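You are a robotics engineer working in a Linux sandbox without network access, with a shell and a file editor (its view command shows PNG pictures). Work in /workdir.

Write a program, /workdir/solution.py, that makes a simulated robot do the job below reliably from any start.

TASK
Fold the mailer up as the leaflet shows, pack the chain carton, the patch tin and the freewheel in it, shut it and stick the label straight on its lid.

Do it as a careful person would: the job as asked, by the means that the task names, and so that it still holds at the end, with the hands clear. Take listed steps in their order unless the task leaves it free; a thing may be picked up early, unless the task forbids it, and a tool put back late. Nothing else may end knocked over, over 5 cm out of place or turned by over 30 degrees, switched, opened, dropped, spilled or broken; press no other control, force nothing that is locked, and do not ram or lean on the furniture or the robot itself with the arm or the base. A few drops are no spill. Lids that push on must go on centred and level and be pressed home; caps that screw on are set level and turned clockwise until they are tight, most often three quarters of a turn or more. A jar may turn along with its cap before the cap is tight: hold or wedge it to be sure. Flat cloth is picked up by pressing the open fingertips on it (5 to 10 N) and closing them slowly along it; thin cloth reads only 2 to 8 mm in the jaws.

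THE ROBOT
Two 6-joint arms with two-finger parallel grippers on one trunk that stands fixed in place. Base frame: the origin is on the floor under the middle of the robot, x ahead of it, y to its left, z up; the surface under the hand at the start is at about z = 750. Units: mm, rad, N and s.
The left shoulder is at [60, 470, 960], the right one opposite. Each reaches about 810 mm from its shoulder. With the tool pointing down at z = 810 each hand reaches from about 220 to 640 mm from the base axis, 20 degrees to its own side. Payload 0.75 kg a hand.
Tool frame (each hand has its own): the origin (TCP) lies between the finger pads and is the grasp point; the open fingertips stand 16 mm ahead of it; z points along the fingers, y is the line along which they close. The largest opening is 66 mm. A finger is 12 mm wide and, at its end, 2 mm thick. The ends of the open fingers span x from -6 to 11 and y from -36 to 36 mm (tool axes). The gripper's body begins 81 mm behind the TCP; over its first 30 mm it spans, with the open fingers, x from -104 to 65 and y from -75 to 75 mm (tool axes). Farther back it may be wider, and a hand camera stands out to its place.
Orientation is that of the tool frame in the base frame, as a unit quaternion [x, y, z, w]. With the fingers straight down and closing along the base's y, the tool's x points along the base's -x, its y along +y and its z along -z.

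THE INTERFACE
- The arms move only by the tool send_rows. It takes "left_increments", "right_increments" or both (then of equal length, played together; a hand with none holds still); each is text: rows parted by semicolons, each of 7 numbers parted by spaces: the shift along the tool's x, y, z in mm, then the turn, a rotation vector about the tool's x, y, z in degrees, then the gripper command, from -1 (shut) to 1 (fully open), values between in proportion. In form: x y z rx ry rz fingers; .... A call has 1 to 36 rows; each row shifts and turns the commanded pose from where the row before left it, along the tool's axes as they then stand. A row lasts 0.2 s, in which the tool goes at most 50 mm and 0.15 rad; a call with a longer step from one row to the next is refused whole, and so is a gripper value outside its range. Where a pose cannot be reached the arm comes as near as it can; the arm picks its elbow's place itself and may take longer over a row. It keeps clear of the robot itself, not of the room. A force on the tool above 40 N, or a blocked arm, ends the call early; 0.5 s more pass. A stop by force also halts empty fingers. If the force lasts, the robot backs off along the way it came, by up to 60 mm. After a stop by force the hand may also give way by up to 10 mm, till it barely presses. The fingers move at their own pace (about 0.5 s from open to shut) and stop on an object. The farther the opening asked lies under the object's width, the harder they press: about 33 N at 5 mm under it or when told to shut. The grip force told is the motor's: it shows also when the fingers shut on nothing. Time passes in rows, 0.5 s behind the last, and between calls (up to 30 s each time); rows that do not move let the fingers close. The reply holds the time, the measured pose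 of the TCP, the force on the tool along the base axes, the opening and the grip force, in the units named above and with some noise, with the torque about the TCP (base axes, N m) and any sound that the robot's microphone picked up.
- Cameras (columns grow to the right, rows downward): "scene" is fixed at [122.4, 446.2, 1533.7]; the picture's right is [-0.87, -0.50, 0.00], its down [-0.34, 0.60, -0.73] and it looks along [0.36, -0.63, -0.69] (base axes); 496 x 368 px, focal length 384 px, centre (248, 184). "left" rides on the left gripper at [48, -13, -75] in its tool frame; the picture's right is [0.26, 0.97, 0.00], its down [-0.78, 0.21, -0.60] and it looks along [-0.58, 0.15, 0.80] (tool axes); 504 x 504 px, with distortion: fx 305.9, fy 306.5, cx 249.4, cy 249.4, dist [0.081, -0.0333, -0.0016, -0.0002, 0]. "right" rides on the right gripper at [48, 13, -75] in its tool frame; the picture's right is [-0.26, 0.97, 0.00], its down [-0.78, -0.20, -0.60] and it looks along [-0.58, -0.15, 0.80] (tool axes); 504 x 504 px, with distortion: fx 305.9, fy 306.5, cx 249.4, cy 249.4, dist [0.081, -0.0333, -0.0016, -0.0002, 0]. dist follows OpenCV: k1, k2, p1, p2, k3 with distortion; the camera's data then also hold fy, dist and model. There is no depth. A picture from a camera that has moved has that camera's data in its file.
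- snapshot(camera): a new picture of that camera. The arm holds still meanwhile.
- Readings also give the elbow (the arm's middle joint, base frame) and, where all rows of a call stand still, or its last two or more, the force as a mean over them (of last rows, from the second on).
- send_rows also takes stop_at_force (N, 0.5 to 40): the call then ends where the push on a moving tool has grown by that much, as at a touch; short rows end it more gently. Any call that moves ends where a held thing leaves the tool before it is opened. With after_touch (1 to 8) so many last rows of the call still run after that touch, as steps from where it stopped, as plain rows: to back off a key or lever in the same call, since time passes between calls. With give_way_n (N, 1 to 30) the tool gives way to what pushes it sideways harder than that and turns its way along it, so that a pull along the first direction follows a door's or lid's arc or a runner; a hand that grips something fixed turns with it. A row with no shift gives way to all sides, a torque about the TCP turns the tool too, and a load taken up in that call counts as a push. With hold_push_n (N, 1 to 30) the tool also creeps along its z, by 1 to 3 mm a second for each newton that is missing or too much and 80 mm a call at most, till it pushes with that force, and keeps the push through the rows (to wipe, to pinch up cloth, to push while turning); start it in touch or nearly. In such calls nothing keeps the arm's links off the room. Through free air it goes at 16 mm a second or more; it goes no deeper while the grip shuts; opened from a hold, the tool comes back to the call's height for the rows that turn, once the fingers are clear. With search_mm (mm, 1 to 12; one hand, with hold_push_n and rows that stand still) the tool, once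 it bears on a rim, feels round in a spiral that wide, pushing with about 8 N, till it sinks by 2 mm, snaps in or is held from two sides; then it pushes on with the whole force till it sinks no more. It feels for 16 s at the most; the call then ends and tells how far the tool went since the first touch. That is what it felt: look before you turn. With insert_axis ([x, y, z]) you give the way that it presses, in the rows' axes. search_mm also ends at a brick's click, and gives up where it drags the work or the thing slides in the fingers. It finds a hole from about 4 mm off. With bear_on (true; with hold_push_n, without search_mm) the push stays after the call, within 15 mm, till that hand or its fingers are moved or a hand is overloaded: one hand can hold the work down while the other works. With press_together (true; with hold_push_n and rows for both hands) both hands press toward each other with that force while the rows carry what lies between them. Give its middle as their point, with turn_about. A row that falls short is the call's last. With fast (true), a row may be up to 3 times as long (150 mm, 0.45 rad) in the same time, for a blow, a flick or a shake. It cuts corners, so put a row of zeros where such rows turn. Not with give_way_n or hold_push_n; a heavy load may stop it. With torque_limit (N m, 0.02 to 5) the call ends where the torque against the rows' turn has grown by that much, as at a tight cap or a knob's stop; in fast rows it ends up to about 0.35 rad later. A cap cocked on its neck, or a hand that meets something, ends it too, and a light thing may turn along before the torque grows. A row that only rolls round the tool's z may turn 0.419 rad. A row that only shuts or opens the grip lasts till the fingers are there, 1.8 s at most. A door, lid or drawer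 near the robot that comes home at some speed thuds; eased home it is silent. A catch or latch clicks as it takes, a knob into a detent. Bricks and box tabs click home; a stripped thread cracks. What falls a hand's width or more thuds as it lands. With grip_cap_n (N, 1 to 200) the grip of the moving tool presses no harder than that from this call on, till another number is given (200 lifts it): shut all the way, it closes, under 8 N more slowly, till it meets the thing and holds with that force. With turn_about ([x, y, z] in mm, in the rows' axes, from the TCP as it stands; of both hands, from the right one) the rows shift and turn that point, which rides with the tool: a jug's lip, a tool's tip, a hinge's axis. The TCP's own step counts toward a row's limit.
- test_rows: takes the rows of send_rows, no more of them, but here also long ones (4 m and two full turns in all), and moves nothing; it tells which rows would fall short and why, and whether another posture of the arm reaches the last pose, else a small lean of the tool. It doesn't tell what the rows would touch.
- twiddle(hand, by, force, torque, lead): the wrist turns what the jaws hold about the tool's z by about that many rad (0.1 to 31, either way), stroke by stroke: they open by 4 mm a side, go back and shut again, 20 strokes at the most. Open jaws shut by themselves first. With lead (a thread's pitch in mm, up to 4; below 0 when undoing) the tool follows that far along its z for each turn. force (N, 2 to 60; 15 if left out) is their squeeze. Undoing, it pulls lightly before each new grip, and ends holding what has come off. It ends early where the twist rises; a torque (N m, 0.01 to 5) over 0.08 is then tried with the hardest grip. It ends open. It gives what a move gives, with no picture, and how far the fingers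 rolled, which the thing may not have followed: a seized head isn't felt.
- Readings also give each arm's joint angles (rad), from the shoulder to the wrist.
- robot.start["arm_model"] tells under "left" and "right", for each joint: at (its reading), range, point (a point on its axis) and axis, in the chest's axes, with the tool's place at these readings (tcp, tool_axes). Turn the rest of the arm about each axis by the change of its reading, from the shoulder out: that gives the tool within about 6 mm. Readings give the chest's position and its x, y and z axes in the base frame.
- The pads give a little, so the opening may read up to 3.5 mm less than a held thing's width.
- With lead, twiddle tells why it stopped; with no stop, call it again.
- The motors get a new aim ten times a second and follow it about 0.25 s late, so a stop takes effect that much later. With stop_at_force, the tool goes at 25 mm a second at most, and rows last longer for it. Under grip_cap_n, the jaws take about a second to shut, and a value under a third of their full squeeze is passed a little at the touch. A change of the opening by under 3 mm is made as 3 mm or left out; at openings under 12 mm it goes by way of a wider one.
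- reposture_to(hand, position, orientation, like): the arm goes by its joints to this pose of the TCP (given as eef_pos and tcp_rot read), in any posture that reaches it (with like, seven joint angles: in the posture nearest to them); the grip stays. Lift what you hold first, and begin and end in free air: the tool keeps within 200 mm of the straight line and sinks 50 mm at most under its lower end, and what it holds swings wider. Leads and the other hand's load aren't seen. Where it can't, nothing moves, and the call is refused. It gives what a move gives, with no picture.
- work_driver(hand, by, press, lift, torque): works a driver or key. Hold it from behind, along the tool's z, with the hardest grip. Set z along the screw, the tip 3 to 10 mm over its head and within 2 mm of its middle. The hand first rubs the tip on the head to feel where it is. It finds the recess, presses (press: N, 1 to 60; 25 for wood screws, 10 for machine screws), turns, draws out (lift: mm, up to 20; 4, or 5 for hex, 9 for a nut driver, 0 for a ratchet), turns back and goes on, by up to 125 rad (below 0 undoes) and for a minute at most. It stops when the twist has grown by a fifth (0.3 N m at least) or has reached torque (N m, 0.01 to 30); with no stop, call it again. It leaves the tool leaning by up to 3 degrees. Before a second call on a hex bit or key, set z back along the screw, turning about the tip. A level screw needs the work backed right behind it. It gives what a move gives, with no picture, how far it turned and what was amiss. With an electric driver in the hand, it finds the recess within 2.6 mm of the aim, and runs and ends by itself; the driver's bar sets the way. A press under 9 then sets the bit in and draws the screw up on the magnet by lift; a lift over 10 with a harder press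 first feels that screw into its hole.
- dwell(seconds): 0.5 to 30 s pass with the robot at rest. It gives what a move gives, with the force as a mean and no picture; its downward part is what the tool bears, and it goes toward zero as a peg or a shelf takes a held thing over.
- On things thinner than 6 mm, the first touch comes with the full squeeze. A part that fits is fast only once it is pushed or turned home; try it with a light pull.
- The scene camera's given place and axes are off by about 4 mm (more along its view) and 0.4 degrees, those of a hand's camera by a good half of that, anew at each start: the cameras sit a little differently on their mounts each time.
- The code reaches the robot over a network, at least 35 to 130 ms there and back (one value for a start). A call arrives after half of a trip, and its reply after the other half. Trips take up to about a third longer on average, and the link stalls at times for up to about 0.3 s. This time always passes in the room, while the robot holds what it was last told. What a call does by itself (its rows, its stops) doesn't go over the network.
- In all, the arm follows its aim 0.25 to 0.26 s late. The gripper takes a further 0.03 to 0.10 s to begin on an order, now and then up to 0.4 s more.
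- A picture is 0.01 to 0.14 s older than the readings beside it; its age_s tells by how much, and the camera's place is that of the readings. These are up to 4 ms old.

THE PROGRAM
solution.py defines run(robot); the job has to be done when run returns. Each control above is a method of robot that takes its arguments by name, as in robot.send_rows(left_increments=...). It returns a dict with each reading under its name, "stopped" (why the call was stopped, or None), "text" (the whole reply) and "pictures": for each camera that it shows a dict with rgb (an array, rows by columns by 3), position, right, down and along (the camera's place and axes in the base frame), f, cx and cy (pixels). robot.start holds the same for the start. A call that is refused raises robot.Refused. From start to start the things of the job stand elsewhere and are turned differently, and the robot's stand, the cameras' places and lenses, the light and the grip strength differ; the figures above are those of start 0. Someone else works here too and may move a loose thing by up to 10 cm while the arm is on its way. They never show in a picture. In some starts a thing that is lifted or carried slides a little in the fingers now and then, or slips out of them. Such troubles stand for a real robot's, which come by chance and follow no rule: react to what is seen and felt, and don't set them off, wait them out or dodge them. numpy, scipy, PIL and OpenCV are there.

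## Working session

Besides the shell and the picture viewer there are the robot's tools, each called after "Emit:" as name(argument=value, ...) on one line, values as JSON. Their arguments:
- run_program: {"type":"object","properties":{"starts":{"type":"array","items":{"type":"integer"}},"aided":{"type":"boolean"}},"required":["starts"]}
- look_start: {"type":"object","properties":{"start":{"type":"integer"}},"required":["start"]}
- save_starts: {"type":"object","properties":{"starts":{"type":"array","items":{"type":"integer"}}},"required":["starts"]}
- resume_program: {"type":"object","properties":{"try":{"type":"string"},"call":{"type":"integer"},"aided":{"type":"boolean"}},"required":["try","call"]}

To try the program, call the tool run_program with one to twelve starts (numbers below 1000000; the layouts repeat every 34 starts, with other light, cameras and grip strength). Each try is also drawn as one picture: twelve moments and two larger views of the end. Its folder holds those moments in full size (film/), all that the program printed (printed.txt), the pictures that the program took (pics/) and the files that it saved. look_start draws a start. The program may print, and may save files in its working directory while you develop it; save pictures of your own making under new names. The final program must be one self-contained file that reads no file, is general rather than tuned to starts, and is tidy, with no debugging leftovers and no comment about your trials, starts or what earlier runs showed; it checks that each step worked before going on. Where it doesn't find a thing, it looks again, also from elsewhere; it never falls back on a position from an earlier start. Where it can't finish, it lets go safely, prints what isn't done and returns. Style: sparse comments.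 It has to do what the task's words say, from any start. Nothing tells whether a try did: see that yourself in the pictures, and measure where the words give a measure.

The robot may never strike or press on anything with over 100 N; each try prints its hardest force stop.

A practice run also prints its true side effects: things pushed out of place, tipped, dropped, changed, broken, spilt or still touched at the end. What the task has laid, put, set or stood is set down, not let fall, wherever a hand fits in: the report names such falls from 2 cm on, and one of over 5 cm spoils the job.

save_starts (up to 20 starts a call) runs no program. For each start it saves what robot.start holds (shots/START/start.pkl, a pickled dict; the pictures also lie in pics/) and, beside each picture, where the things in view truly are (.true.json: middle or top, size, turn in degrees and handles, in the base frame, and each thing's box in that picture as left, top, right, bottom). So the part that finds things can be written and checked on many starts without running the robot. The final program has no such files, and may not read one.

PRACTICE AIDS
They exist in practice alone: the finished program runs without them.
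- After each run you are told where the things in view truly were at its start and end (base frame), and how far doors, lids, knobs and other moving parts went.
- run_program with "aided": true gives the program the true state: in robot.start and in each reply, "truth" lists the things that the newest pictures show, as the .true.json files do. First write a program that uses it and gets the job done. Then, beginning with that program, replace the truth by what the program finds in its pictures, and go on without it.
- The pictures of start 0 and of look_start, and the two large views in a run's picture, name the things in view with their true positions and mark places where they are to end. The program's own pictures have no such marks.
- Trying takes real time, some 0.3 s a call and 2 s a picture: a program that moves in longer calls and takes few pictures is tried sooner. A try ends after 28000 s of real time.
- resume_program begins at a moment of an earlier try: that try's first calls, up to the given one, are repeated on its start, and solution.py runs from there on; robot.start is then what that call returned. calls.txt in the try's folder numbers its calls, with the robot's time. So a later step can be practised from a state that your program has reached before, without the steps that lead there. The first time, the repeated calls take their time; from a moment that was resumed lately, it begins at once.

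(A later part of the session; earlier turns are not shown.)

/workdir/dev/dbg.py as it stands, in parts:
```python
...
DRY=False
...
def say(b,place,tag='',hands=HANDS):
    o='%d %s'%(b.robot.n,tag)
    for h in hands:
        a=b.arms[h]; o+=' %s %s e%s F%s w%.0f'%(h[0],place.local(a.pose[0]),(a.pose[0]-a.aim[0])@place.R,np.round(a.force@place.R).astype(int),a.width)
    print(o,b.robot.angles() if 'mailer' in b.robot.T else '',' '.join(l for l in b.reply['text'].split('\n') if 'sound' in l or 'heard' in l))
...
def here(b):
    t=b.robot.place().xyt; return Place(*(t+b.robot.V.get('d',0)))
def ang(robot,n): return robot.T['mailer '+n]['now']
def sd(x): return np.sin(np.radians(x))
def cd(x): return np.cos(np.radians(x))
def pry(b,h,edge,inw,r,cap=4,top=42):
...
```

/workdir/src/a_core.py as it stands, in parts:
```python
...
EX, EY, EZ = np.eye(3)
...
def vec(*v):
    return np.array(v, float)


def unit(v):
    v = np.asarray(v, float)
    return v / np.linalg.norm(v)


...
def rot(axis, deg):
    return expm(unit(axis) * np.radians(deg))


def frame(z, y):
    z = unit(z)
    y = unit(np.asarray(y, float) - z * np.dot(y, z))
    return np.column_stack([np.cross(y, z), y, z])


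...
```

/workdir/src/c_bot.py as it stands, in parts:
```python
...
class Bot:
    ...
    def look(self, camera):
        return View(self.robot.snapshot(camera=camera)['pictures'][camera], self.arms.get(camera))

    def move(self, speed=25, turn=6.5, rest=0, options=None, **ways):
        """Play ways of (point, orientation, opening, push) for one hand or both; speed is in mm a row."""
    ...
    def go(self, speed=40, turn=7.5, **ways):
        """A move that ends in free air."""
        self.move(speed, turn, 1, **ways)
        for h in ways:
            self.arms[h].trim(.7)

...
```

```bash
cd /workdir; cat src/a_core.py src/c_bot.py
```

```text
import cv2
import numpy as np
from scipy.ndimage import gaussian_filter1d
from scipy.optimize import least_squares
from scipy.spatial.transform import Rotation as Rot

TABLE = 750.0
HANDS = ('left', 'right')
SIDE = {'left': -1, 'right': 1}
JOINTS = [0, 1, 3, 4, 5, 6]
EX, EY, EZ = np.eye(3)


class Failed(Exception):
    pass


def vec(*v):
    return np.array(v, float)


def unit(v):
    v = np.asarray(v, float)
    return v / np.linalg.norm(v)


def expm(w):
    a = np.sqrt(w @ w)
    if a < 1e-12:
        return np.eye(3)
    x, y, z = w / a
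    K = np.array([[0, -z, y], [z, 0, -x], [-y, x, 0]])
    return np.eye(3) + np.sin(a) * K + (1 - np.cos(a)) * K @ K


def logm(R):
    return Rot.from_matrix(R).as_rotvec()


def rot(axis, deg):
    return expm(unit(axis) * np.radians(deg))


def frame(z, y):
    z = unit(z)
    y = unit(np.asarray(y, float) - z * np.dot(y, z))
    return np.column_stack([np.cross(y, z), y, z])


def cross(a, b):
    return a[..., [1, 2, 0]] * b[..., [2, 0, 1]] - a[..., [2, 0, 1]] * b[..., [1, 2, 0]]


DOWN = frame(-EZ, EY)
TIP = vec(4.7, 0, 16)


class Arm:
    """Kinematics of one arm. Poses are those of the point between the fingertips."""
    STIFFNESS = vec(150, 320, 330, 50, 115, 30) * 1000

    def __init__(self, name, start):
        self.name = name
        m = start['arm_model'][name]
        self.at = np.array(m['at'])[JOINTS]
        self.limits = np.array(m['range'])[JOINTS]
        self.axes = np.array([unit(m['axis'][j]) for j in JOINTS])
        self.points = np.array(m['point'])[JOINTS] + vec(0, 0, round(start['chest position'][2]))
        self.tcp = np.array(m['tcp']) + vec(0, 0, round(start['chest position'][2]))
        self.tool = Rot.from_matrix(np.array(m['tool_axes']).T).as_matrix()
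        self.offset = np.zeros(6)
        self.mount = np.zeros(6)
        self.read(start)
        self.cmd = self.raw
        self.goal = self.q.copy()
        self.lag = sum(self.friction(self.q)) / 2
        self.opening = 66.0
        self.push = np.zeros(3)

    def fk(self, q):
        R, t = np.eye(3), np.zeros(3)
        axes, points = np.empty((6, 3)), np.empty((6, 3))
        for j in range(6):
            axes[j], points[j] = R @ self.axes[j], R @ self.points[j] + t
            Q = expm(axes[j] * (q[j] - self.at[j]))
            R, t = Q @ R, Q @ (t - points[j]) + points[j]
        p = R @ self.tcp + t
        return p, R @ self.tool, cross(axes, p - points).T, axes.T

    def true(self, q):
        p, R, Jp, Jr = self.fk(q + self.offset)
        return p + R @ TIP, R, Jp + cross(Jr.T, R @ TIP).T, Jr

    def ik(self, p, R, q):
        q = q.copy()
        for _ in range(40):
            p0, R0, Jp, Jr = self.true(q)
            e = np.r_[p - p0, 200 * logm(R @ R0.T)]
            if np.abs(e).max() < .02:
                break
            J = np.vstack([Jp, 200 * Jr])
            d = np.linalg.solve(J.T @ J + np.eye(6), J.T @ e)
            q += d * min(1, .3 / np.abs(d).max())
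        return q, np.abs(e).max()

    def read(self, reply):
        n = self.name
        self.raw = np.array(reply[n + '_eef_pos']), Rot.from_quat(reply[n + '_tcp_rot']).as_matrix()
        q = np.array(reply[n + '_joint angles'])[JOINTS]
        p, _, Jp, _ = self.fk(q)
        self.q = q + Jp.T @ np.linalg.solve(Jp @ Jp.T + 3e3 * np.eye(3), self.raw[0] - p)
        self.width = reply[n + '_gripper_width']
        self.force = np.array(reply[n + '_force'])

    @property
    def pose(self):
        return self.true(self.q)[:2]

    @property
    def aim(self):
        return self.true(self.goal)[:2]

    def friction(self, q):
        """How far the joints rest off their command after turning up and after turning down."""
        p, R = self.fk(q)[:2]
        reach = np.linalg.norm((p - 200 * R[:, 2] - self.points[1])[:2]) - 450
        return vec(-2.5, -11 + .028 * reach, -8, -2, 0, -3) / 1000, vec(2.5, 27 + .075 * reach, 7.5, 2, 7, 3) / 1000

    def trim(self, gain):
        """Put a miss in free air down to the command, so that the next row makes up for it."""
        p0, R0 = self.fk(self.goal)[:2]
        p1, R1 = self.fk(self.goal + gain * (self.q - self.goal))[:2]
        self.cmd = self.cmd[0] + p1 - p0, R1 @ R0.T @ self.cmd[1]

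    def row(self, q, opening, push):
        """One row towards joint angles q, leading each joint by its friction and by what it takes to push."""
        lo, hi = self.friction(q)
        self.lag = np.clip(self.lag - (q - self.goal) * (hi - lo) / .004, lo, hi)
        self.goal, self.opening, self.push = q, opening, push
        p1, R1 = self.fk(q - self.lag + push @ self.true(q)[2] / self.STIFFNESS)[:2]
        p0, R0 = self.cmd
        shift, turn = R0.T @ (p1 - p0), logm(R0.T @ R1)
        shift *= min(1, 49.5 / max(np.linalg.norm(shift), 1e-9))
        turn *= min(1, .148 / max(np.linalg.norm(turn), 1e-9))
        row = np.round(np.r_[shift, np.degrees(turn), opening / 33 - 1], 3)
        self.cmd = p0 + R0 @ row[:3], R0 @ expm(np.radians(row[3:6]))
        return ' '.join('%.3f' % x for x in row)


def camera_pose(pic):
    R = np.column_stack([pic['right'], pic['down'], pic['along']])
    return np.array(pic['position'], float), Rot.from_matrix(R).as_matrix()


def project(pic, X, pose):
    c = (np.asarray(X, float) - pose[0]) @ pose[1]
    z = np.maximum(c[..., 2], 1e-3)
    x, y = c[..., 0] / z, c[..., 1] / z
    if 'dist' in pic:
        k1, k2, p1, p2, k3 = pic['dist']
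        r2 = np.minimum(x * x + y * y, 2.0)
        k = 1 + k1 * r2 + k2 * r2 ** 2 + k3 * r2 ** 3
        x, y = x * k + 2 * p1 * x * y + p2 * (r2 + 2 * x * x), y * k + p1 * (r2 + 2 * y * y) + 2 * p2 * x * y
    return np.clip(np.stack([pic['f'] * x + pic['cx'], pic.get('fy', pic['f']) * y + pic['cy']], -1), -9999, 9999)


def sample(img, px):
    px = px.astype(np.float32)
    shape = px.shape[:-1]
    px = px.reshape(shape[0], -1, 2)
    return cv2.remap(img, px[..., 0], px[..., 1], cv2.INTER_LINEAR).reshape(shape + img.shape[2:])


def nudge(pose, x):
    return pose[0] + x[:3], expm(x[3:6]) @ pose[1]


class View:
    """A picture together with the readings at its time."""

    def __init__(self, pic, arm=None):
        self.pic, self.arm = pic, arm
        if arm:
            self.q, self.width = arm.q.copy(), arm.width
            p, R = camera_pose(pic)
            self.eye = arm.raw[1].T @ (p - arm.raw[0]) - TIP, arm.raw[1].T @ R

    @property
    def pose(self):
        if not self.arm:
            return camera_pose(self.pic)
        p, R = self.arm.true(self.q)[:2]
        c, C = nudge(self.arm.eye, self.arm.mount)
        return p + R @ c, R @ C


class Bot:
    def __init__(self, robot):
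        self.robot, self.reply = robot, robot.start
        self.arms = {h: Arm(h, robot.start) for h in HANDS}
        for h, arm in self.arms.items():
            arm.eye = View(robot.start['pictures'][h], arm).eye

    def update(self, reply):
        self.reply = reply
        for arm in self.arms.values():
            arm.read(reply)

    def look(self, camera):
        return View(self.robot.snapshot(camera=camera)['pictures'][camera], self.arms.get(camera))

    def move(self, speed=25, turn=6.5, rest=0, options=None, **ways):
        """Play ways of (point, orientation, opening, push) for one hand or both; speed is in mm a row."""
        count = max(len(w) for w in ways.values())
        steps, plans = np.ones(count, int), {}
        for h, way in ways.items():
            arm = self.arms[h]
            plan = [(*arm.aim, arm.opening, arm.push)]
            for i in range(count):
                given = (*way[i], None, None, None) if i < len(way) else (None,) * 4
                plan.append(tuple(old if new is None else new for old, new in zip(plan[-1], given)))
                (p0, R0, _, f0), (p1, R1, _, f1) = plan[-2:]
                need = max(np.linalg.norm(p1 - p0) / speed, np.degrees(np.linalg.norm(logm(R1 @ R0.T))) / turn,
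                           np.linalg.norm(f1 - f0) / 2.5)
                steps[i] = max(steps[i], np.ceil(need - .05))
            plans[h] = plan
        paths = {}
        for h, plan in plans.items():
            arm = self.arms[h]
            q, paths[h] = arm.goal, []
            for (p0, R0, _, f0), (p1, R1, opening, f1), n in zip(plan, plan[1:], steps):
                w = logm(R1 @ R0.T)
                for f in np.arange(1, n + 1) / n:
                    q, miss = arm.ik(p0 + (p1 - p0) * f, expm(w * f) @ R0, q)
                    if miss > 1 or (q < arm.limits[:, 0] + .03).any() or (q > arm.limits[:, 1] - .03).any():
                        raise Failed('the %s hand cannot reach %s %s' % (h, np.round(p0 + (p1 - p0) * f), np.round(q, 2)))
                    paths[h].append((q, opening, f0 + (f1 - f0) * f))
            paths[h] += paths[h][-1:] * rest
        self.play(paths, options)

    def go(self, speed=40, turn=7.5, **ways):
        """A move that ends in free air."""
        self.move(speed, turn, 1, **ways)
        for h in ways:
            self.arms[h].trim(.7)

    def swing(self, **goals):
        """Go by the joints to the given angles."""
        paths = {}
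        for h, stops in goals.items():
            arm = self.arms[h]
            q0, paths[h] = arm.goal, []
            for q1 in map(np.array, stops):
                poses = [arm.fk(q0 + (q1 - q0) * f)[:2] for f in np.linspace(0, 1, 7)]
                n = int(6 * max(max(np.linalg.norm(b[0] - a[0]) / 45, np.linalg.norm(logm(b[1] @ a[1].T)) / .14)
                                for a, b in zip(poses, poses[1:]))) + 1
                paths[h] += [(q0 + (q1 - q0) * (i + 1) / n, arm.opening, np.zeros(3)) for i in range(n)]
                q0 = q1
        count = max(len(p) for p in paths.values()) + 1
        self.play({h: p + p[-1:] * (count - len(p)) for h, p in paths.items()})

    def play(self, paths, options=None):
        for i in range(0, max(len(p) for p in paths.values()), 36):
            rows = {h + '_increments': '; '.join(self.arms[h].row(*x) for x in p[i:i + 36]) for h, p in paths.items()}
            self.update(self.robot.send_rows(**rows, **(options or {})))
            if self.reply['stopped']:
                raise Failed('stopped: %s' % self.reply['stopped'])

    def aim_camera(self, hand, target, along, distance, heading):
        """The hand's pose from which its camera looks along a direction at a target."""
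        c, C = self.arms[hand].eye
        R = frame(along, heading) @ C.T
        return target - unit(along) * distance - R @ c, R


def calibrate(shots, place):
    """Fit the arms' reading errors and the blank's place to camera poses (view, pose, weight) in the blank's frame."""
    arms = list({view.arm for view, _, _ in shots})
    spread = np.r_[.025, .012, .012, .07, .04, .07, [2.0] * 3, [.004] * 3]
    floor = np.diag(vec(.4, .4, .4, .0012, .0012, .0012) ** 2)
    whiten = [np.linalg.cholesky(np.linalg.inv(np.linalg.inv(w) + floor)).T for _, _, w in shots]

    def residuals(x):
        at = Place(*(place.xyt + x[:3] * [1, 1, .005]))
        for i, arm in enumerate(arms):
            arm.offset, arm.mount = (x[3 + 12 * i:15 + 12 * i] * spread).reshape(2, 6)
        out = [x[3:]]
        for arm in arms:
            q = next(view.q for view, _, _ in shots if view.arm is arm)
            out.append((arm.fk(q + arm.offset)[0] - arm.fk(q)[0]) / 6)
        for (view, (c, C), _), W in zip(shots, whiten):
            p, R = view.pose
            out.append(W @ np.r_[at.local(p) - c, logm(at.R.T @ R @ C.T)])
        return np.concatenate(out)

    fit = least_squares(residuals, np.zeros(3 + 12 * len(arms)), loss='soft_l1', f_scale=2.5)
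    return Place(*(place.xyt + fit.x[:3] * [1, 1, .005])), residuals(fit.x)[15 * len(arms):].reshape(-1, 6)


def measure_blank(view, guess, reach, turn):
    """(view, camera pose in the blank's frame, weight) and the blank's rough place, or None if it isn't seen."""
    pose, home, best = view.pose, Place(0, 0, 0), None
    for place in search_blank(view.pic, pose, guess, reach, turn, 3):
        (c, C), weight, count, share = fit_camera(view.pic, (home(place.local(pose[0])), place.R.T @ pose[1]), home)
        if count > 70 and share > .55 and (not best or count > best[0]):
            best = count, (view, (home.local(c), C), weight), place
            if share > .75:
                break
    return best and best[1:]
```

```bash
cd /workdir; cat src/b_flat.py src/d_box.py dev/dbg.py dev/mk.py dev/dry.py dev/geo.py dev/last.sh
```

```text
# The flat blank in its own frame: x to the right, y towards the lid, in mm.
CARD = 2.6
HALF_OUTLINE = [
    (0, 287.3), (58, 287.3), (63, 286), (70.5, 281.5), (76.5, 273), (77.5, 255), (77.5, 230.5), (82.5, 230), (82.5, 223),
    (136.3, 204.3), (136.3, 169.5), (126, 154), (115, 139), (104, 129), (93, 123.5), (82.5, 121.5), (82.5, 120),
    (90.3, 120), (90.3, 118), (118.5, 116), (142.5, 102), (142.5, 63), (139.5, 60), (139.5, 58), (156.3, 58), (156.3, 54),
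    (163, 53.5), (224.3, 50.5), (224.3, -50.5), (163, -53.5), (156.3, -54), (156.3, -58), (139.5, -58), (139.5, -60),
    (142.5, -63), (142.5, -102), (118.5, -116), (90.3, -118), (90.3, -119.3), (10.5, -119.3), (7.4, -111.9), (0, -108.8)]
OUTLINE = np.array(HALF_OUTLINE + [(-u, v) for u, v in HALF_OUTLINE[-2:0:-1]], float)
RIM, CUT, CREASE = 0, 1, 2


def flat_marks():
    lines = [(a, b, RIM) for a, b in zip(OUTLINE, np.roll(OUTLINE, -1, 0))]
    for s in (-1, 1):
        for t in (-1, 1):
            lines += [((87 * s, 19 * t), (87 * s, 40.5 * t), CUT), ((95 * s, 59 * t), (137 * s, 59 * t), CUT),
                      ((90 * s, 64 * t), (90 * s, 114 * t), CREASE)]
        lines.append(((81.8 * s, 128), (81.8 * s, 220), CREASE))
    lines += [((-75, v), (75, v), CREASE) for v in (-56.5, 56.5, 119.4, 229.1)]
    marks = []
    for a, b, kind in lines:
        a, d = np.array(a, float), np.subtract(b, a)
        length = np.linalg.norm(d)
        n, d = int(length / 7), d / length
        marks += [(*(a + d * (2 + (i + .5) / n * (length - 4))), -d[1], d[0], kind) for i in range(n)]
    marks = np.array(marks)
    return marks[:, :2], marks[:, 2:4], marks[:, 4].astype(int)


MARKS, MARK_NORMALS, MARK_KINDS = flat_marks()


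class Place:
    """A frame that lies on the table."""

    def __init__(self, x, y, yaw):
        self.xyt = vec(x, y, yaw)
        self.origin, self.R = vec(x, y, TABLE), expm(EZ * yaw)

    def __call__(self, p):
        return self.origin + np.asarray(p, float) @ self.R.T

    def flat(self, uv, z=CARD):
        return self.origin + uv @ self.R[:, :2].T + EZ * z

    def local(self, p):
        return (p - self.origin) @ self.R


def card_contrast(pic):
    """Log brightness in which card stands out from wood, and where either is in view."""
    rgb = pic['rgb'].astype(np.float32) + 8
    soft = cv2.GaussianBlur(rgb, (0, 0), 1.5)
    brown = ((np.log(soft[..., 0] / soft[..., 2]) > .24) & (soft[..., 0] > 60)).astype(np.uint8)
    brown = cv2.morphologyEx(brown, cv2.MORPH_CLOSE, np.ones((9, 9), np.uint8))
    brown = cv2.erode(brown, np.ones((5, 5), np.uint8), borderValue=0)
    return np.log(rgb[..., 2] * .7 + rgb[..., 1] * .3), brown.astype(np.float32)


def search_blank(pic, pose, guess, reach, turn, count=1):
    """The likeliest places of the flat blank round a guess, by its outline."""
    grey, usable = card_contrast(pic)
    res, k = 3.0, int(reach / 3)
    axis = np.arange(-110 - k, 111 + k) * res
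    px = project(pic, guess.flat(np.stack(np.meshgrid(axis, axis), -1)), pose)
    seen = cv2.erode((sample(usable, px) > .99).astype(np.uint8), np.ones((3, 3), np.uint8))
    gy, gx = np.gradient(sample(cv2.GaussianBlur(grey, (0, 0), 1.0), px))
    weight = seen / (np.hypot(gx, gy) + .05)
    gx, gy = (cv2.GaussianBlur(g * weight, (0, 0), 1.5) for g in (gx, gy))
    found = []
    for a in np.radians(np.arange(-turn, turn + .1, 2)):
        R = expm(EZ * a)[:2, :2]
        cells = np.round(MARKS[MARK_KINDS == RIM] @ R.T / res).astype(int) + 110
        score = np.zeros((2 * k + 1, 2 * k + 1), np.float32)
        for (i, j), n in zip(cells, MARK_NORMALS[MARK_KINDS == RIM] @ R.T):
            score -= gx[j:j + 2 * k + 1, i:i + 2 * k + 1] * n[0] + gy[j:j + 2 * k + 1, i:i + 2 * k + 1] * n[1]
        j, i = np.unravel_index(score.argmax(), score.shape)
        found.append((score[j, i], Place(*guess.flat(vec(i - k, j - k) * res)[:2], guess.xyt[2] + a)))
    return [place for _, place in sorted(found, key=lambda f: -f[0])[:count]]


def fit_camera(pic, pose, place, radii=(14, 10, 6, 4, 3, 2.5)):
    """The camera pose that puts the blank's lines on those in the picture, its weight, and the share that fits."""
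    grey, usable = card_contrast(pic)
    grey = cv2.GaussianBlur(grey, (0, 0), .7)
    along = MARK_NORMALS[:, ::-1] * [1, -1]
    origin, rows = pose[0], np.arange(len(MARKS))
    for radius in radii:
        s = np.linspace(-1, 1, 41) * (radius + 3)
        ds = s[1] - s[0]
        uv = (MARKS[:, None, None] + s[:, None, None] * MARK_NORMALS[:, None, None]
              + np.linspace(-2.5, 2.5, 5)[:, None] * along[:, None, None])
        px = project(pic, place.flat(uv), pose)
        profile, seen = sample(grey, px).mean(2), sample(usable, px).min(2) > .9
        step = -gaussian_filter1d(profile, .8 / ds, order=1, mode='nearest') / ds
        line = gaussian_filter1d(profile, 1.5 / ds, order=2, mode='nearest', truncate=6) / ds ** 2 * 2
        r = np.where((MARK_KINDS == RIM)[:, None], step, line) * (np.abs(s) <= radius) * seen
        k = np.clip(r.argmax(1), 1, len(s) - 2)
        a, b, c = r[rows, k - 1], r[rows, k], r[rows, k + 1]
        seen = seen[:, 14:27].all(1)
        good = (a > 0) & (c > 0) & (b > np.where(MARK_KINDS == CREASE, .008, .025)) & seen
        good &= (MARK_KINDS != CREASE) | (radius < 7)
        if good.sum() < 20:
            return pose, np.zeros((6, 6)), 0, 0.0
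        offset = s[k] + ds * .5 * (a - c) / np.minimum(a - 2 * b + c, -1e-9)
        X = place.flat(MARKS[good])
        hit = project(pic, place.flat((MARKS + offset[:, None] * MARK_NORMALS)[good]), pose)
        t = project(pic, place.flat((MARKS + along)[good]), pose) - project(pic, X, pose)
        normal = t[:, ::-1] * [1, -1] / np.maximum(np.linalg.norm(t, axis=1), 1e-9)[:, None]
        fit = least_squares(
            lambda x: np.r_[((project(pic, X, nudge(pose, x)) - hit) * normal).sum(1), (pose[0] + x[:3] - origin) / 60],
            np.zeros(6), x_scale=[1, 1, 1, .003, .003, .003], loss='cauchy', f_scale=radius / 5, max_nfev=15)
        pose = nudge(pose, fit.x)
    fitting = int((np.abs(fit.fun[:-3]) < .8).sum())
    return pose, fit.jac.T @ fit.jac, fitting, fitting / seen.sum()


def mailer_panels():
    """name: (parent, point on the crease, direction away from the crease, outline in the flat blank)"""
    def both(half):
        return half + [(-u, v) for u, v in half[::-1]]

    panels = {
        'base': (None, (0, 0), (0, 1), both([(93.3, -56.5), (93.3, 56.5)])),
        'front': ('base', (0, -56.5), (0, -1), both([(4, -109.6), (9, -114), (10.5, -119.3), (90.3, -119.3), (90.3, -56.5)])),
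        'back': ('base', (0, 56.5), (0, 1), both([(90.3, 56.5), (90.3, 119.4)])),
        'lid': ('back', (0, 119.4), (0, 1), both([(82.3, 119.4), (82.3, 229.1)])),
        'flap': ('lid', (0, 229.1), (0, 1), both([(77.5, 229.1), (77.5, 255), (76.5, 273), (70.5, 281.5), (60, 287.3)]))}
    ear = [(90, 60), (139.5, 60), (142.5, 63), (142.5, 102), (118.5, 116), (90, 118)]
    sides = {
        'front ear': ('front', 90, [(u, -v) for u, v in ear]),
        'back ear': ('back', 90, ear),
        'outer': ('base', 93.3, [(93.3, -58), (156.3, -58), (156.3, 58), (93.3, 58)]),
        'top': ('outer', 156.3, [(156.3, -54), (163.1, -53.5), (163.1, 53.5), (156.3, 54)]),
        'inner': ('top', 163.1, [(163.1, -53.5), (224.3, -50.5), (224.3, 50.5), (163.1, 53.5)]),
        'wing': ('lid', 82, [(82, 121.5), (93, 123.5), (104, 129), (115, 139), (136.3, 169.5), (136.3, 204.3), (82, 223)])}
    for h, s in SIDE.items():
        for name, (parent, crease, outline) in sides.items():
            parent = h + ' ' + parent if parent in sides else parent
            panels[h + ' ' + name] = parent, (crease * s, 0), (s, 0), [(u * s, v) for u, v in outline]
    return {name: (parent, vec(*at, CARD / 2), vec(*away, 0), np.array(outline, float))
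            for name, (parent, at, away, outline) in panels.items()}


PANELS = mailer_panels()


def panel_frames(place, folds):
    """For each panel (t, R), so that t + R @ p is where the point p of the flat blank lies. Folds are in degrees."""
    frames = {None: (place.origin, place.R)}
    for name, (parent, at, away, _) in PANELS.items():
        t, R = frames[parent]
        Q = R @ rot(np.cross(away, EZ), folds.get(name, 0))
        frames[name] = t + R @ at - Q @ at, Q
    return frames


import pickle, base64, copy, re
CHECK=True
np.set_printoptions(suppress=True, precision=1, linewidth=220)
RESUME=None
DRY=False
class Log:
    def __init__(s, robot):
        s.r=robot; s.start=robot.start; s.Refused=robot.Refused; s.T={}; s.n=0; s.states={}; s.b=None; s.V={}; s.log=[]
        if RESUME: s.n=RESUME['n']; s.start=RESUME['start']; s.T=RESUME['T']
        s.see(robot.start); s.log.append((s.n,'start',{},robot.start))
    def see(s,r):
        for t in r.get('truth',[]): s.T[t['name']]=t
        s.fresh={t['name'] for t in r.get('truth',[])}
    def __getattr__(s, n):
        def f(**k):
            if n=='send_rows' and CHECK:
                t=s.r.test_rows(**{a:v for a,v in k.items() if a.endswith('increments')})['text']; s.n+=1
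                if 'every row' not in t: print('!!',s.n+1,re.sub(r'(row \d+), [\d, ]*',r'\1.. ',t)[:170])
            r=getattr(s.r,n)(**k); s.n+=1; s.log.append((s.n,n,k,r)); s.see(r); s.keep(); return r
        return f
    def keep(s):
        if s.b: s.states[s.n]=copy.deepcopy(dict(arms={h:vars(a) for h,a in s.b.arms.items()},V=s.V,T=s.T))
    def save(s):
        st=dict(s.start); st['pictures']={c:{k:v for k,v in p.items() if k!='rgb'} for c,p in st['pictures'].items()}
        pickle.dump(s.log,open('log.pkl','wb')); pickle.dump((st,s.states),open('states.pkl','wb'))
    def place(s):
        m=s.T['mailer']; return Place(m['centre'][0],m['centre'][1],np.radians(m['yaw']))
    def angles(s):
        ab=lambda n:''.join(w[0] for w in n.split()[1:]).upper()
        m=s.T['mailer']
        return '[%d %d %d y%d t%d] '%(*m['centre'],m['yaw'],m['tilt'])+' '.join('%s%d'%(ab(n),round(t['now'])) for n,t in sorted(s.T.items()) if 'now' in t and abs(t['now'])>1.5 and n in s.fresh)
def say(b,place,tag='',hands=HANDS):
    o='%d %s'%(b.robot.n,tag)
    for h in hands:
        a=b.arms[h]; o+=' %s %s e%s F%s w%.0f'%(h[0],place.local(a.pose[0]),(a.pose[0]-a.aim[0])@place.R,np.round(a.force@place.R).astype(int),a.width)
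    print(o,b.robot.angles() if 'mailer' in b.robot.T else '',' '.join(l for l in b.reply['text'].split('\n') if 'sound' in l or 'heard' in l))
def guarded(f):
    def run(robot):
        raw=robot.start; robot=Log(robot); b=robot.b=Bot(robot)
        if RESUME:
            for h,a in b.arms.items(): vars(a).update({k:v for k,v in RESUME['arms'][h].items() if k!='eye'})
            robot.V=RESUME['V']
            if 'left_eef_pos' in raw: b.update(raw)
        try: f(b,robot,robot.V)
        except Failed as e: print('FAILED',e)
        finally: robot.save()
    return run
PARK=(.35,0.,1.7,0,1.45,.35)
VIEWS=[(0.55,0.63,1.69,1.15,1.1,-0.43),(1.42,0.43,1.68,-0.86,1.61,-0.43),(1.43,0.33,1.72,-0.66,0.69,2.82),(0.81,0.79,0.95,0.11,1.36,2.78),(0.15,0.33,2.05,1.28,0.89,2.06)]
HOME=Place(355,0,-np.pi/2)
def quickcal(b,place):
    shots=[]
    for h in HANDS:
        arm=b.arms[h]; arm.opening=66
        for q in VIEWS:
            b.swing(**{h:[q]})
            m=measure_blank(b.look(h),place,75,12)
            if m: shots.append(m[0])
            else: print('no fit')
        b.swing(**{h:[PARK]})
    pl,res=calibrate(shots,place)
    print('cal',len(shots),pl.xyt[:2],np.degrees(pl.xyt[2]),'true',place.xyt[:2],np.degrees(place.xyt[2]),np.abs(res).max(1))
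    b.robot.V['pl']=pl.xyt; b.robot.keep(); print('calibrated at call',b.robot.n)
    return pl
def lean(h,p,tilt,roll=0):
    out=unit((p-vec(60,-470*SIDE[h],0))*[1,1,0]); z=np.sin(np.radians(tilt))*out-np.cos(np.radians(tilt))*EZ
    return frame(z,np.cross(EZ,out))@rot(EZ,roll*SIDE[h])
def truedrag(b,HOME=HOME):
    robot=b.robot
    b.swing(left=[PARK],right=[PARK])
    for i in range(3):
        pl=robot.place(); d=np.degrees(HOME.xyt[2]-pl.xyt[2])
        if abs(d)<2.5 and np.linalg.norm(pl.origin-HOME.origin)<8: break
        at={'left':vec(-135,20,4),'right':vec(125,20,4)}
        b.go(**{h:[(pl(at[h])+50*EZ,lean(h,pl(at[h]),20),0,0*EZ)] for h in HANDS})
        b.move(**{h:[(pl(at[h]),),(None,None,None,-7*EZ)] for h in HANDS},speed=10); say(b,pl,'press')
        b.move(**{h:[(HOME(at[h]),lean(h,HOME(at[h]),20))] for h in HANDS},speed=10,turn=3,rest=1); say(b,HOME,'drag')
        b.go(**{h:[(None,None,None,0*EZ),(HOME(at[h])+40*EZ,)] for h in HANDS},speed=20)
    b.swing(left=[PARK],right=[PARK])

def arc(h0,axis,r0,a):
    return h0+rot(axis,a)@r0
def wait(b,pl,s=3):
    b.update(b.robot.dwell(seconds=s)); say(b,pl,'wait',[])
def here(b):
    t=b.robot.place().xyt; return Place(*(t+b.robot.V.get('d',0)))
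def ang(robot,n): return robot.T['mailer '+n]['now']
def sd(x): return np.sin(np.radians(x))
def cd(x): return np.cos(np.radians(x))
def pry(b,h,edge,inw,r,cap=4,top=42):
    pl=here(b); e=pl(edge); n=pl.R@vec(*inw); R=frame(.15*n-EZ,n*SIDE[h]); off=29*R[:,1]*SIDE[h]-4*n
    b.go(**{h:[(None,None,58),(e+off+45*EZ,R),(e+off+10*EZ,)]})
    b.move(**{h:[(e+off-1*EZ,),(None,None,None,-4*EZ)]},speed=4)
    b.move(**{h:[(None,None,0,-2*EZ+3*n)]},rest=5,options=dict(grip_cap_n=cap))
    way=[(e+off,None,None,1.5*cap*n)]+[(e+off+r*sd(a)*EZ+r*(1-cd(a))*n,) for a in np.linspace(7,top,6)]
    try: b.move(**{h:way},speed=2.5)
    except Failed as x: print(x)
    say(b,pl,'pried',[h])
    b.move(**{h:[(None,None,66,0*EZ),(e+off-8*n+50*EZ,)]},speed=10,options=dict(grip_cap_n=200)); say(b,pl,'off',[])
import sys,glob,pickle,base64,py_compile,zlib
# mk.py exp.py [run call]
s=''.join(open(f).read() for f in sorted(glob.glob('/workdir/src/*.py')))+open('/workdir/dev/dbg.py').read()
if len(sys.argv)>2:
    run=glob.glob('/workdir/runs/%03d_*'%int(sys.argv[2]))[0]; n=int(sys.argv[3])
    st,states=pickle.load(open(run+'/states.pkl','rb'))
    R=dict(states[n],n=n,start=st)
    s=s.replace('RESUME=None','import zlib\nRESUME=pickle.loads(zlib.decompress(base64.b64decode(%r)))'%base64.b64encode(zlib.compress(pickle.dumps(R))))
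    print(run.split('/')[-1],n)
s+=open(sys.argv[1]).read()
open('/workdir/solution.py','w').write(s); py_compile.compile('/workdir/solution.py',doraise=True)
# kinematic dry run of solution.py: reach, slab, table and hand-hand clearance
import sys,io,contextlib,traceback
g={}; exec(open('/workdir/dev/geo.py').read(),g)
s={'__name__':'sol'}; exec(compile(open('/workdir/solution.py').read(),'/workdir/solution.py','exec'),s); np=s['np']
seen={}
def play(self,paths,options=None):
    where=[f.lineno for f in traceback.extract_stack() if f.filename.endswith('solution.py') and f.name not in ('move','go','swing')][-1]
    for i in range(max(map(len,paths.values()))):
        for h,p in paths.items():
            a=self.arms[h]; q,a.opening,a.push=p[min(i,len(p)-1)]; a.goal=a.q=q.copy(); a.width=a.opening
        o=g['clear'](g['Place'](2000,0,0),{},**{h:(*a.pose,a.opening) for h,a in self.arms.items()})
        for k,d in o.items():
            if k[1]=='table' and (k[0][2]=='f' or d>6): continue
            if ':' in k[1] and d>12: continue
            seen.setdefault(where,{})[k]=min(d,seen.get(where,{}).get(k,99))
    return None
s['Bot'].play=play; s['DRY']=True; s['Log'].save=lambda self:None
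S=g['start'](int(sys.argv[1]) if len(sys.argv)>1 else 19)
class Fake:
    start=dict(S); Refused=Exception
    def __getattr__(self,n): return lambda **k: dict(S)
if s['RESUME']: Fake.start={'pictures':{}}; s['RESUME']['start']['pictures']=S['pictures']
s['Bot'].update=lambda self,r:None
buf=io.StringIO()
with contextlib.redirect_stdout(buf): s['run'](Fake())
for l in buf.getvalue().split('\n'):
    if 'FAILED' in l or 'DRY' in l: print(l)
L=open('/workdir/solution.py').read().split('\n')
for w,o in seen.items(): print('DRY',L[w-1].strip()[:70],'->',g['fmt'](dict(sorted(o.items(),key=lambda x:x[1])[:3])))
# offline clearance checker and schematic renderer
exec(open('/workdir/dev/lib.py').read())
import mujoco, itertools
from scipy.spatial import ConvexHull
def box(x,y,z): return np.array(list(itertools.product(x,y,z)),float)
def finger(s):
    P=[]
    for d,x0,x1,y0,y1 in ((0,0,9.5,0,2),(16,-6,15,1,7.5),(60,-23,30,5,25),(66,-25,32,6,26),(90,-20,25,8,28)):
        P+=[(x-4.7,s*y,-d) for x in (x0,x1) for y in (y0,y1)]
    return np.array(P,float)
G={'f+':finger(1),'f-':finger(-1),'rail':box((-25,21),(-76,76),(-90,-117)),'cam':box((42,64),(-16,28),(-88,-112)),
   'd405':box((-120,-70),(-23,23),(-110,-157)),'mount':box((-80,30),(-25,25),(-125,-160)),'body':box((-32,28),(-38,38),(-117,-215)),'wrist':box((-30,25),(-32,32),(-215,-290))}
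def hull(P): return P[ConvexHull(P).vertices]
PV={n:hull(np.array([(u,v,z) for u,v in p[3] for z in (0,CARD)])) for n,p in PANELS.items()}
FIX={'slab':box((-200,178),(-700,700),(600,838)),'table':box((100,900),(-700,400),(700,750))}
MESH={**{h[0]+':'+n:(P*[1,-1 if h=='left' and n=='cam' else 1,1]) for h in HANDS for n,P in G.items()},**PV,**FIX}
names=list(MESH)
xml='<mujoco><asset>'+''.join('<mesh name="m%d" vertex="%s"/>'%(i,' '.join('%.5f'%x for x in (MESH[n]/1000).ravel())) for i,n in enumerate(names))+'</asset><worldbody>'+''.join('<body mocap="true"><geom type="mesh" mesh="m%d"/></body>'%i for i in range(len(names)))+'</worldbody></mujoco>'
M=mujoco.MjModel.from_xml_string(xml); Dd=mujoco.MjData(M)
def poses(place,folds,**hands):
    T={n:(np.zeros(3),np.eye(3)) for n in FIX}
    fr=panel_frames(place,folds); T.update({n:fr[n] for n in PANELS})
    for h,(p,R,w) in hands.items():
        for n in G: T[h[0]+':'+n]=(p+R[:,1]*w/2*{'f+':1,'f-':-1}.get(n,0),R)
    return T
EQ={n:ConvexHull(P).equations for n,P in MESH.items()}
def sat(a,c,T):
    f=lambda a,c:((((MESH[c]@T[c][1].T+T[c][0]-T[a][0])@T[a][1])@EQ[a][:,:3].T).min(0)+EQ[a][:,3]).max()
    return max(f(a,c),f(c,a))
def clear(place,folds,lim=12,**hands):
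    T=poses(place,folds,**hands)
    for n,(t,R) in T.items():
        i=names.index(n); Dd.mocap_pos[i]=t/1000; Dd.mocap_quat[i]=Rot.from_matrix(R).as_quat()[[3,0,1,2]]
    mujoco.mj_kinematics(M,Dd); out={}
    for a in T:
        if ':' not in a: continue
        for c in T:
            if ':' in c and c[0]<=a[0]: continue
            d=mujoco.mj_geomDistance(M,Dd,names.index(a),names.index(c),.05,None)*1000
            if abs(d)<1e-3: d=sat(a,c,T)
            if d<(3 if c=='slab' else lim+10*(':' in c)): out[a,c]=d
    return out
def fmt(o): return ' '.join('%s|%s %.0f'%(a,c,d) for (a,c),d in sorted(o.items(),key=lambda x:x[1]))
def draw(place,folds,az=0,el=30,size=420,span=520,centre=(0,20,70),**hands):
    T=poses(place,folds,**hands); a,e=np.radians(az),np.radians(el)
    al=place.R@vec(-np.sin(a)*np.cos(e),np.cos(a)*np.cos(e),-np.sin(e)); ri=place.R@vec(np.cos(a),np.sin(a),0); C=np.column_stack([ri,np.cross(al,ri),al])
    img=np.full((size,size,3),255,np.uint8); Z=np.full((size,size),1e9); yy,xx=np.mgrid[:size,:size]; ID=np.zeros((size,size),int); k=0
    for n,(t,R) in T.items():
        if n in FIX: continue
        P=((MESH[n]@R.T+t-place(centre))@C)*size/span+[size/2,size/2,0]; H=ConvexHull(P); k+=1
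        col=vec(110,170,210) if n in PANELS else vec(220,140,120) if n[0]=='l' else vec(120,190,120)
        for s,q in zip(H.simplices,H.equations):
            if q[2]>-1e-4: continue
            m=np.zeros((size,size),np.uint8); cv2.fillConvexPoly(m,np.round(P[s,:2]*16).astype(np.int32),1,8,4)
            z=np.clip(-(q[0]*xx+q[1]*yy+q[3])/q[2],P[s,2].min(),P[s,2].max()); m=(m>0)&(z<Z); Z[m]=z[m]; ID[m]=k; img[m]=col*(.65+.35*abs(q[:3]@unit((.3,.5,.8))))
    img[(ID!=np.roll(ID,1,0))|(ID!=np.roll(ID,1,1))]=0
    return img
def lean(h,p,tilt,roll=0):
    out=unit((p-vec(60,-470*SIDE[h],0))*[1,1,0]); z=np.sin(np.radians(tilt))*out-np.cos(np.radians(tilt))*EZ
    return frame(z,np.cross(EZ,out))@rot(EZ,roll*SIDE[h])
S0=start(19); ARMS={h:Arm(h,S0) for h in HANDS}
def reach(h,p,R):
    a=ARMS[h]; best=None
    for r in (0,2,-2):
        q,m=a.ik(p,R,vec(1,.4,1.3,0,1.2,r))
        q[5]=(q[5]+np.pi)%(2*np.pi)-np.pi
        mar=np.minimum(q-a.limits[:,0],a.limits[:,1]-q).min()
        if m<1: return q,mar
    return q,-9
def bad(o,lim=8):
    return fmt({k:d for k,d in o.items() if not (k[0][2]=='f' and ':' not in k[1] and -4<d) and (d<lim+6*(':' in k[1]))})
#!/bin/sh
# last.sh n cols scale : montage of the last n pictures of the newest run
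cd /workdir; r=$(ls -dt runs/*/ | head -1); python3 dev/mont.py tmp/m.png ${2:-3} ${3:-1} $(ls $r/pics/*.png | tail -$1)
```

```bash
cd /workdir; cat tmp/a.py dev/e19.py dev/e18.py; ls runs/032_start19 runs/032_start19/film; cat shots/19/*.true.json | head -c 3000; ls shots/19 shots/19/*
```

```text
exec(open('/workdir/dev/geo.py').read())
sd=lambda x:np.sin(np.radians(x)); cd=lambda x:np.cos(np.radians(x))
pl=Place(378,-31,-np.pi/2); W=lambda *p: pl(p); D=lambda *d: pl.R@vec(*d)
def fork(t,a,l=15,r=47):
    e=np.interp(a,[10,60,100,150],[42,27,25,33]); yaw=np.interp(a,[90,150],[0,12]) if t>0 else np.interp(a,[0,60],[-30,0])
    out=vec(cd(e)*cd(yaw),-sd(yaw)*cd(e),sd(e)); rad=vec(0,t*cd(a),sd(a)); n=vec(0,-t*sd(a),cd(a))
    ear=np.degrees(np.arctan2(out@n,out[0])); d=cd(ear)*EX+sd(ear)*n
    return (pl(vec(90,56.5*t,1.3)+r*rad+l*d),frame(D(*-out),t*D(*np.cross(d,rad))*t*t*(1)*t*t),3),ear
for tip,z,y in (((-35,-35,5),(.45,.5,-1),(0,1,0)),((-30,-30,5),(.3,.45,-1),(-.3,1,0))):
  L=(W(*tip),frame(D(*z),D(*y)),0); print(L[1][:,0]@pl.R,reach('left',*L[:2])); ims=[]
  for a in (0,30,60,90,110,130,150):
    R,ear=fork(1,a)
    for lid in range(0,-120,-3):
        F={'back':a,'right back ear':ear,'lid':lid}; o=clear(pl,F,left=L,right=R)
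        if not any(k[0][0]=='l' and k[1] in('lid','flap','left wing','right wing') and d<0 for k,d in o.items()): break
    print(a,'ear %.0f'%ear,'lid',lid,*reach('right',*R[:2]),bad(o))
    if a in(90,150): ims+=[draw(pl,F,az,el,left=L,right=R) for az,el in((90,5),(20,40))]
cv2.imwrite('/workdir/tmp/m.png',np.vstack([np.hstack(ims[:2]),np.hstack(ims[2:])]))
@guarded
def run(b,robot,V):
    pl=here(b)
    W=lambda *p: pl(p); D=lambda *d: pl.R@vec(*d)
    '''    b.go(left=[(p+40*EZ,frame(D(.75,0.1,-1),D(1,.6,0)),0)])
    b.move(left=[(p+2*EZ,),(None,None,None,-18*EZ)],speed=8)
    for i in range(3):
        pry(b,'right',(142.5,82,0),(-1,0,0),52)
        if ang(robot,'right back ear')>14: break
    '''
    pl=here(b); n='right back ear'
    R=frame(D(-.45,0,-1),D(-1,0,0))
    def P(a,r=42): return W(90+r*cd(a)+5*sd(a),82,max(5,1.3+r*sd(a)-5*cd(a)))
    b.go(right=[(W(160,82,50),R,0),(W(160,82,6),)])
    rest=ang(robot,n)
    for top,hold in ((92,0),(92,0),(92,30),(92,30),(92,60),(92,120),(130,30),(130,60)):
        b.move(right=[(P(a),None,None,2*D(-sd(a),0,cd(a))*(a>rest)) for a in np.linspace(rest-5,top,8)],speed=6); a1=ang(robot,n); F=b.arms['right'].force@pl.R; e=(b.arms['right'].pose[0]-b.arms['right'].aim[0])@pl.R
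        for _ in range(hold//30): b.update(robot.dwell(seconds=30))
        a2=ang(robot,n); w=ang(robot,'back wall')
        b.move(right=[(P(a)+D(8,0,0),None,None,0*EZ) for a in np.linspace(top,max(rest-10,10),6)],speed=10); rest=ang(robot,n)
        b.update(robot.dwell(seconds=3))
        print(robot.n,top,hold,'at',a1,a2,'wall',w,'F',F,'e',e,'rest',rest,ang(robot,n))
    wait(b,pl,30)
@guarded
def run(b,robot,V):
    pl=here(b)
    W=lambda *p: pl(p); D=lambda *d: pl.R@vec(*d)
    p=W(-40,0,5)
    b.go(left=[(p+40*EZ,frame(D(.75,0.1,-1),D(1,.6,0)),0)])
    b.move(left=[(p+2*EZ,),(None,None,None,-18*EZ)],speed=8)
    for i in range(3):
        pry(b,'right',(142.5,82,0),(-1,0,0),52)
        if ang(robot,'right back ear')>14: break
    pl=here(b); n='right back ear'
    R=frame(D(-.45,0,-1),D(-1,0,0))
    def P(a,r=42): return W(90+r*cd(a)+5*sd(a),82,max(5,1.3+r*sd(a)-5*cd(a)))
    b.go(right=[(W(160,82,50),R,0),(W(160,82,6),)])
    rest=ang(robot,n)
    for top,hold in ((60,0),(60,10),(90,0),(90,10),(120,0),(120,10),(150,0),(150,10)):
        b.move(right=[(P(a),None,None,2*D(-sd(a),0,cd(a))*(a>rest)) for a in np.linspace(rest-5,top,8)],speed=6); a1=ang(robot,n); F=b.arms['right'].force@pl.R; e=(b.arms['right'].pose[0]-b.arms['right'].aim[0])@pl.R
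        if hold: b.update(robot.dwell(seconds=hold))
        a2=ang(robot,n); w=ang(robot,'back wall')
        b.move(right=[(P(a)+D(8,0,0),None,None,0*EZ) for a in np.linspace(top,max(rest-10,10),6)],speed=10); rest=ang(robot,n)
        b.update(robot.dwell(seconds=3))
        print(robot.n,top,hold,'at',a1,a2,'wall',w,'F',F,'e',e,'rest',rest,ang(robot,n))
    wait(b,pl,30)
runs/032_start19:
calls.txt
film
film.png
log.pkl
printed.txt
solution.py
states.pkl

runs/032_start19/film:
00_106s.png
01_119s.png
02_128s.png
03_146s.png
04_184s.png
05_261s.png
06_292s.png
07_361s.png
08_422s.png
09_502s.png
10_533s.png
11_569s.png
shots/19/start.pkl

shots/19:
pics
start.pkl

shots/19/pics:
000_left.json
000_left.png
000_left.true.json
000_right.json
000_right.png
000_right.true.json
000_scene.json
000_scene.png
000_scene.true.jsoncat: 'shots/19/*.true.json': No such file or directory
```

View /workdir/start0/pics/000_scene.png

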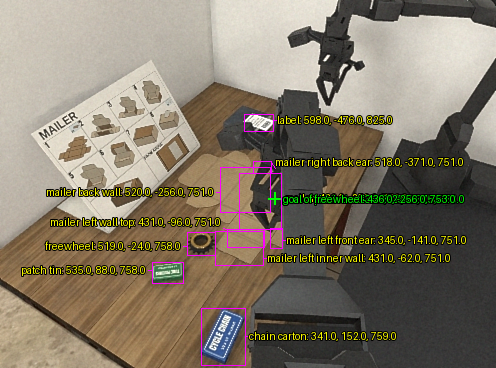

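View /workdir/tmp/leaf.png

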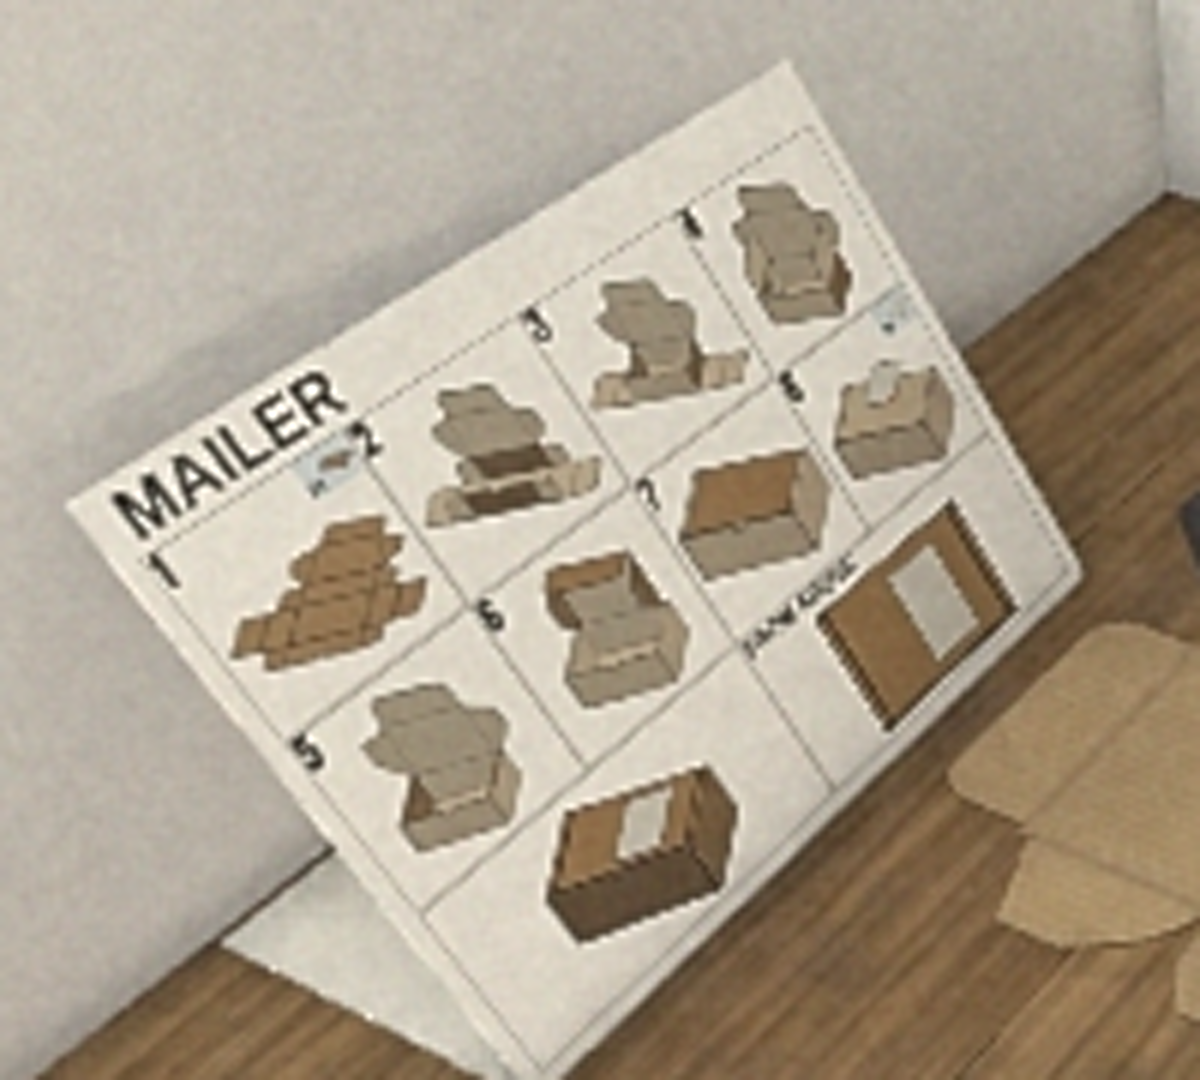

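```bash
cd /workdir; cat > dev/e20.py <<'E'
@guarded
def run(b,robot,V):
    pl=here(b)
    W=lambda *p: pl(p); D=lambda *d: pl.R@vec(*d)
    p=W(-40,-25,5)
    b.go(left=[(p+40*EZ,frame(D(.75,0.1,-1),D(1,.6,0)),0)])
    b.move(left=[(p+2*EZ,),(None,None,None,-18*EZ)],speed=8)
    for i in range(3):
        pry(b,'right',(142.5,-82,0),(-1,0,0),52)
        if DRY or ang(robot,'right front ear')>14: break
    pl=here(b)
    def T(tilt,fw): return rot(D(1,0,0),fw)@frame(D(-sd(tilt),0,-cd(tilt)),D(-1,0,0))
    def F(u,z,tilt,fw,w,v=-92):
        R=T(tilt,fw); return (W(u,v,z)+R[:,1]*w/2,R,w)
    b.go(right=[F(155,45,30,0,60),F(155,5,30,0,60)])
    b.move(right=[F(130,5,30,0,60),F(115,12,20,5,50),F(100,17,8,15,35,-95),F(93,17,0,20,20,-95)],speed=6); say(b,pl,'up',['right'])
    R0=T(0,20)
    b.move(right=[(W(90,-95,17),R0,0)],rest=4); say(b,pl,'pinch',['right'])
    def P(a,r=41,l=23): return W(90,-56.5-r*cd(a)+l*sd(a),1.3+r*sd(a)+l*cd(a))
    for a0 in (0,30,60):
        way=[]
        for a in np.linspace(a0+10,a0+30,3):
            R=T(0,20-a*20/90); way.append((P(a)+7*R[:,2],R,0,5*unit(P(a+1)-P(a))))
        b.move(right=way,speed=5); say(b,pl,'lift %d'%a,['right'])
    b.look('scene'); b.look('right')
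E
python3 dev/mk.py dev/e20.py 22 59 && python3 dev/dry.py
```

```text
022_start19 59
```

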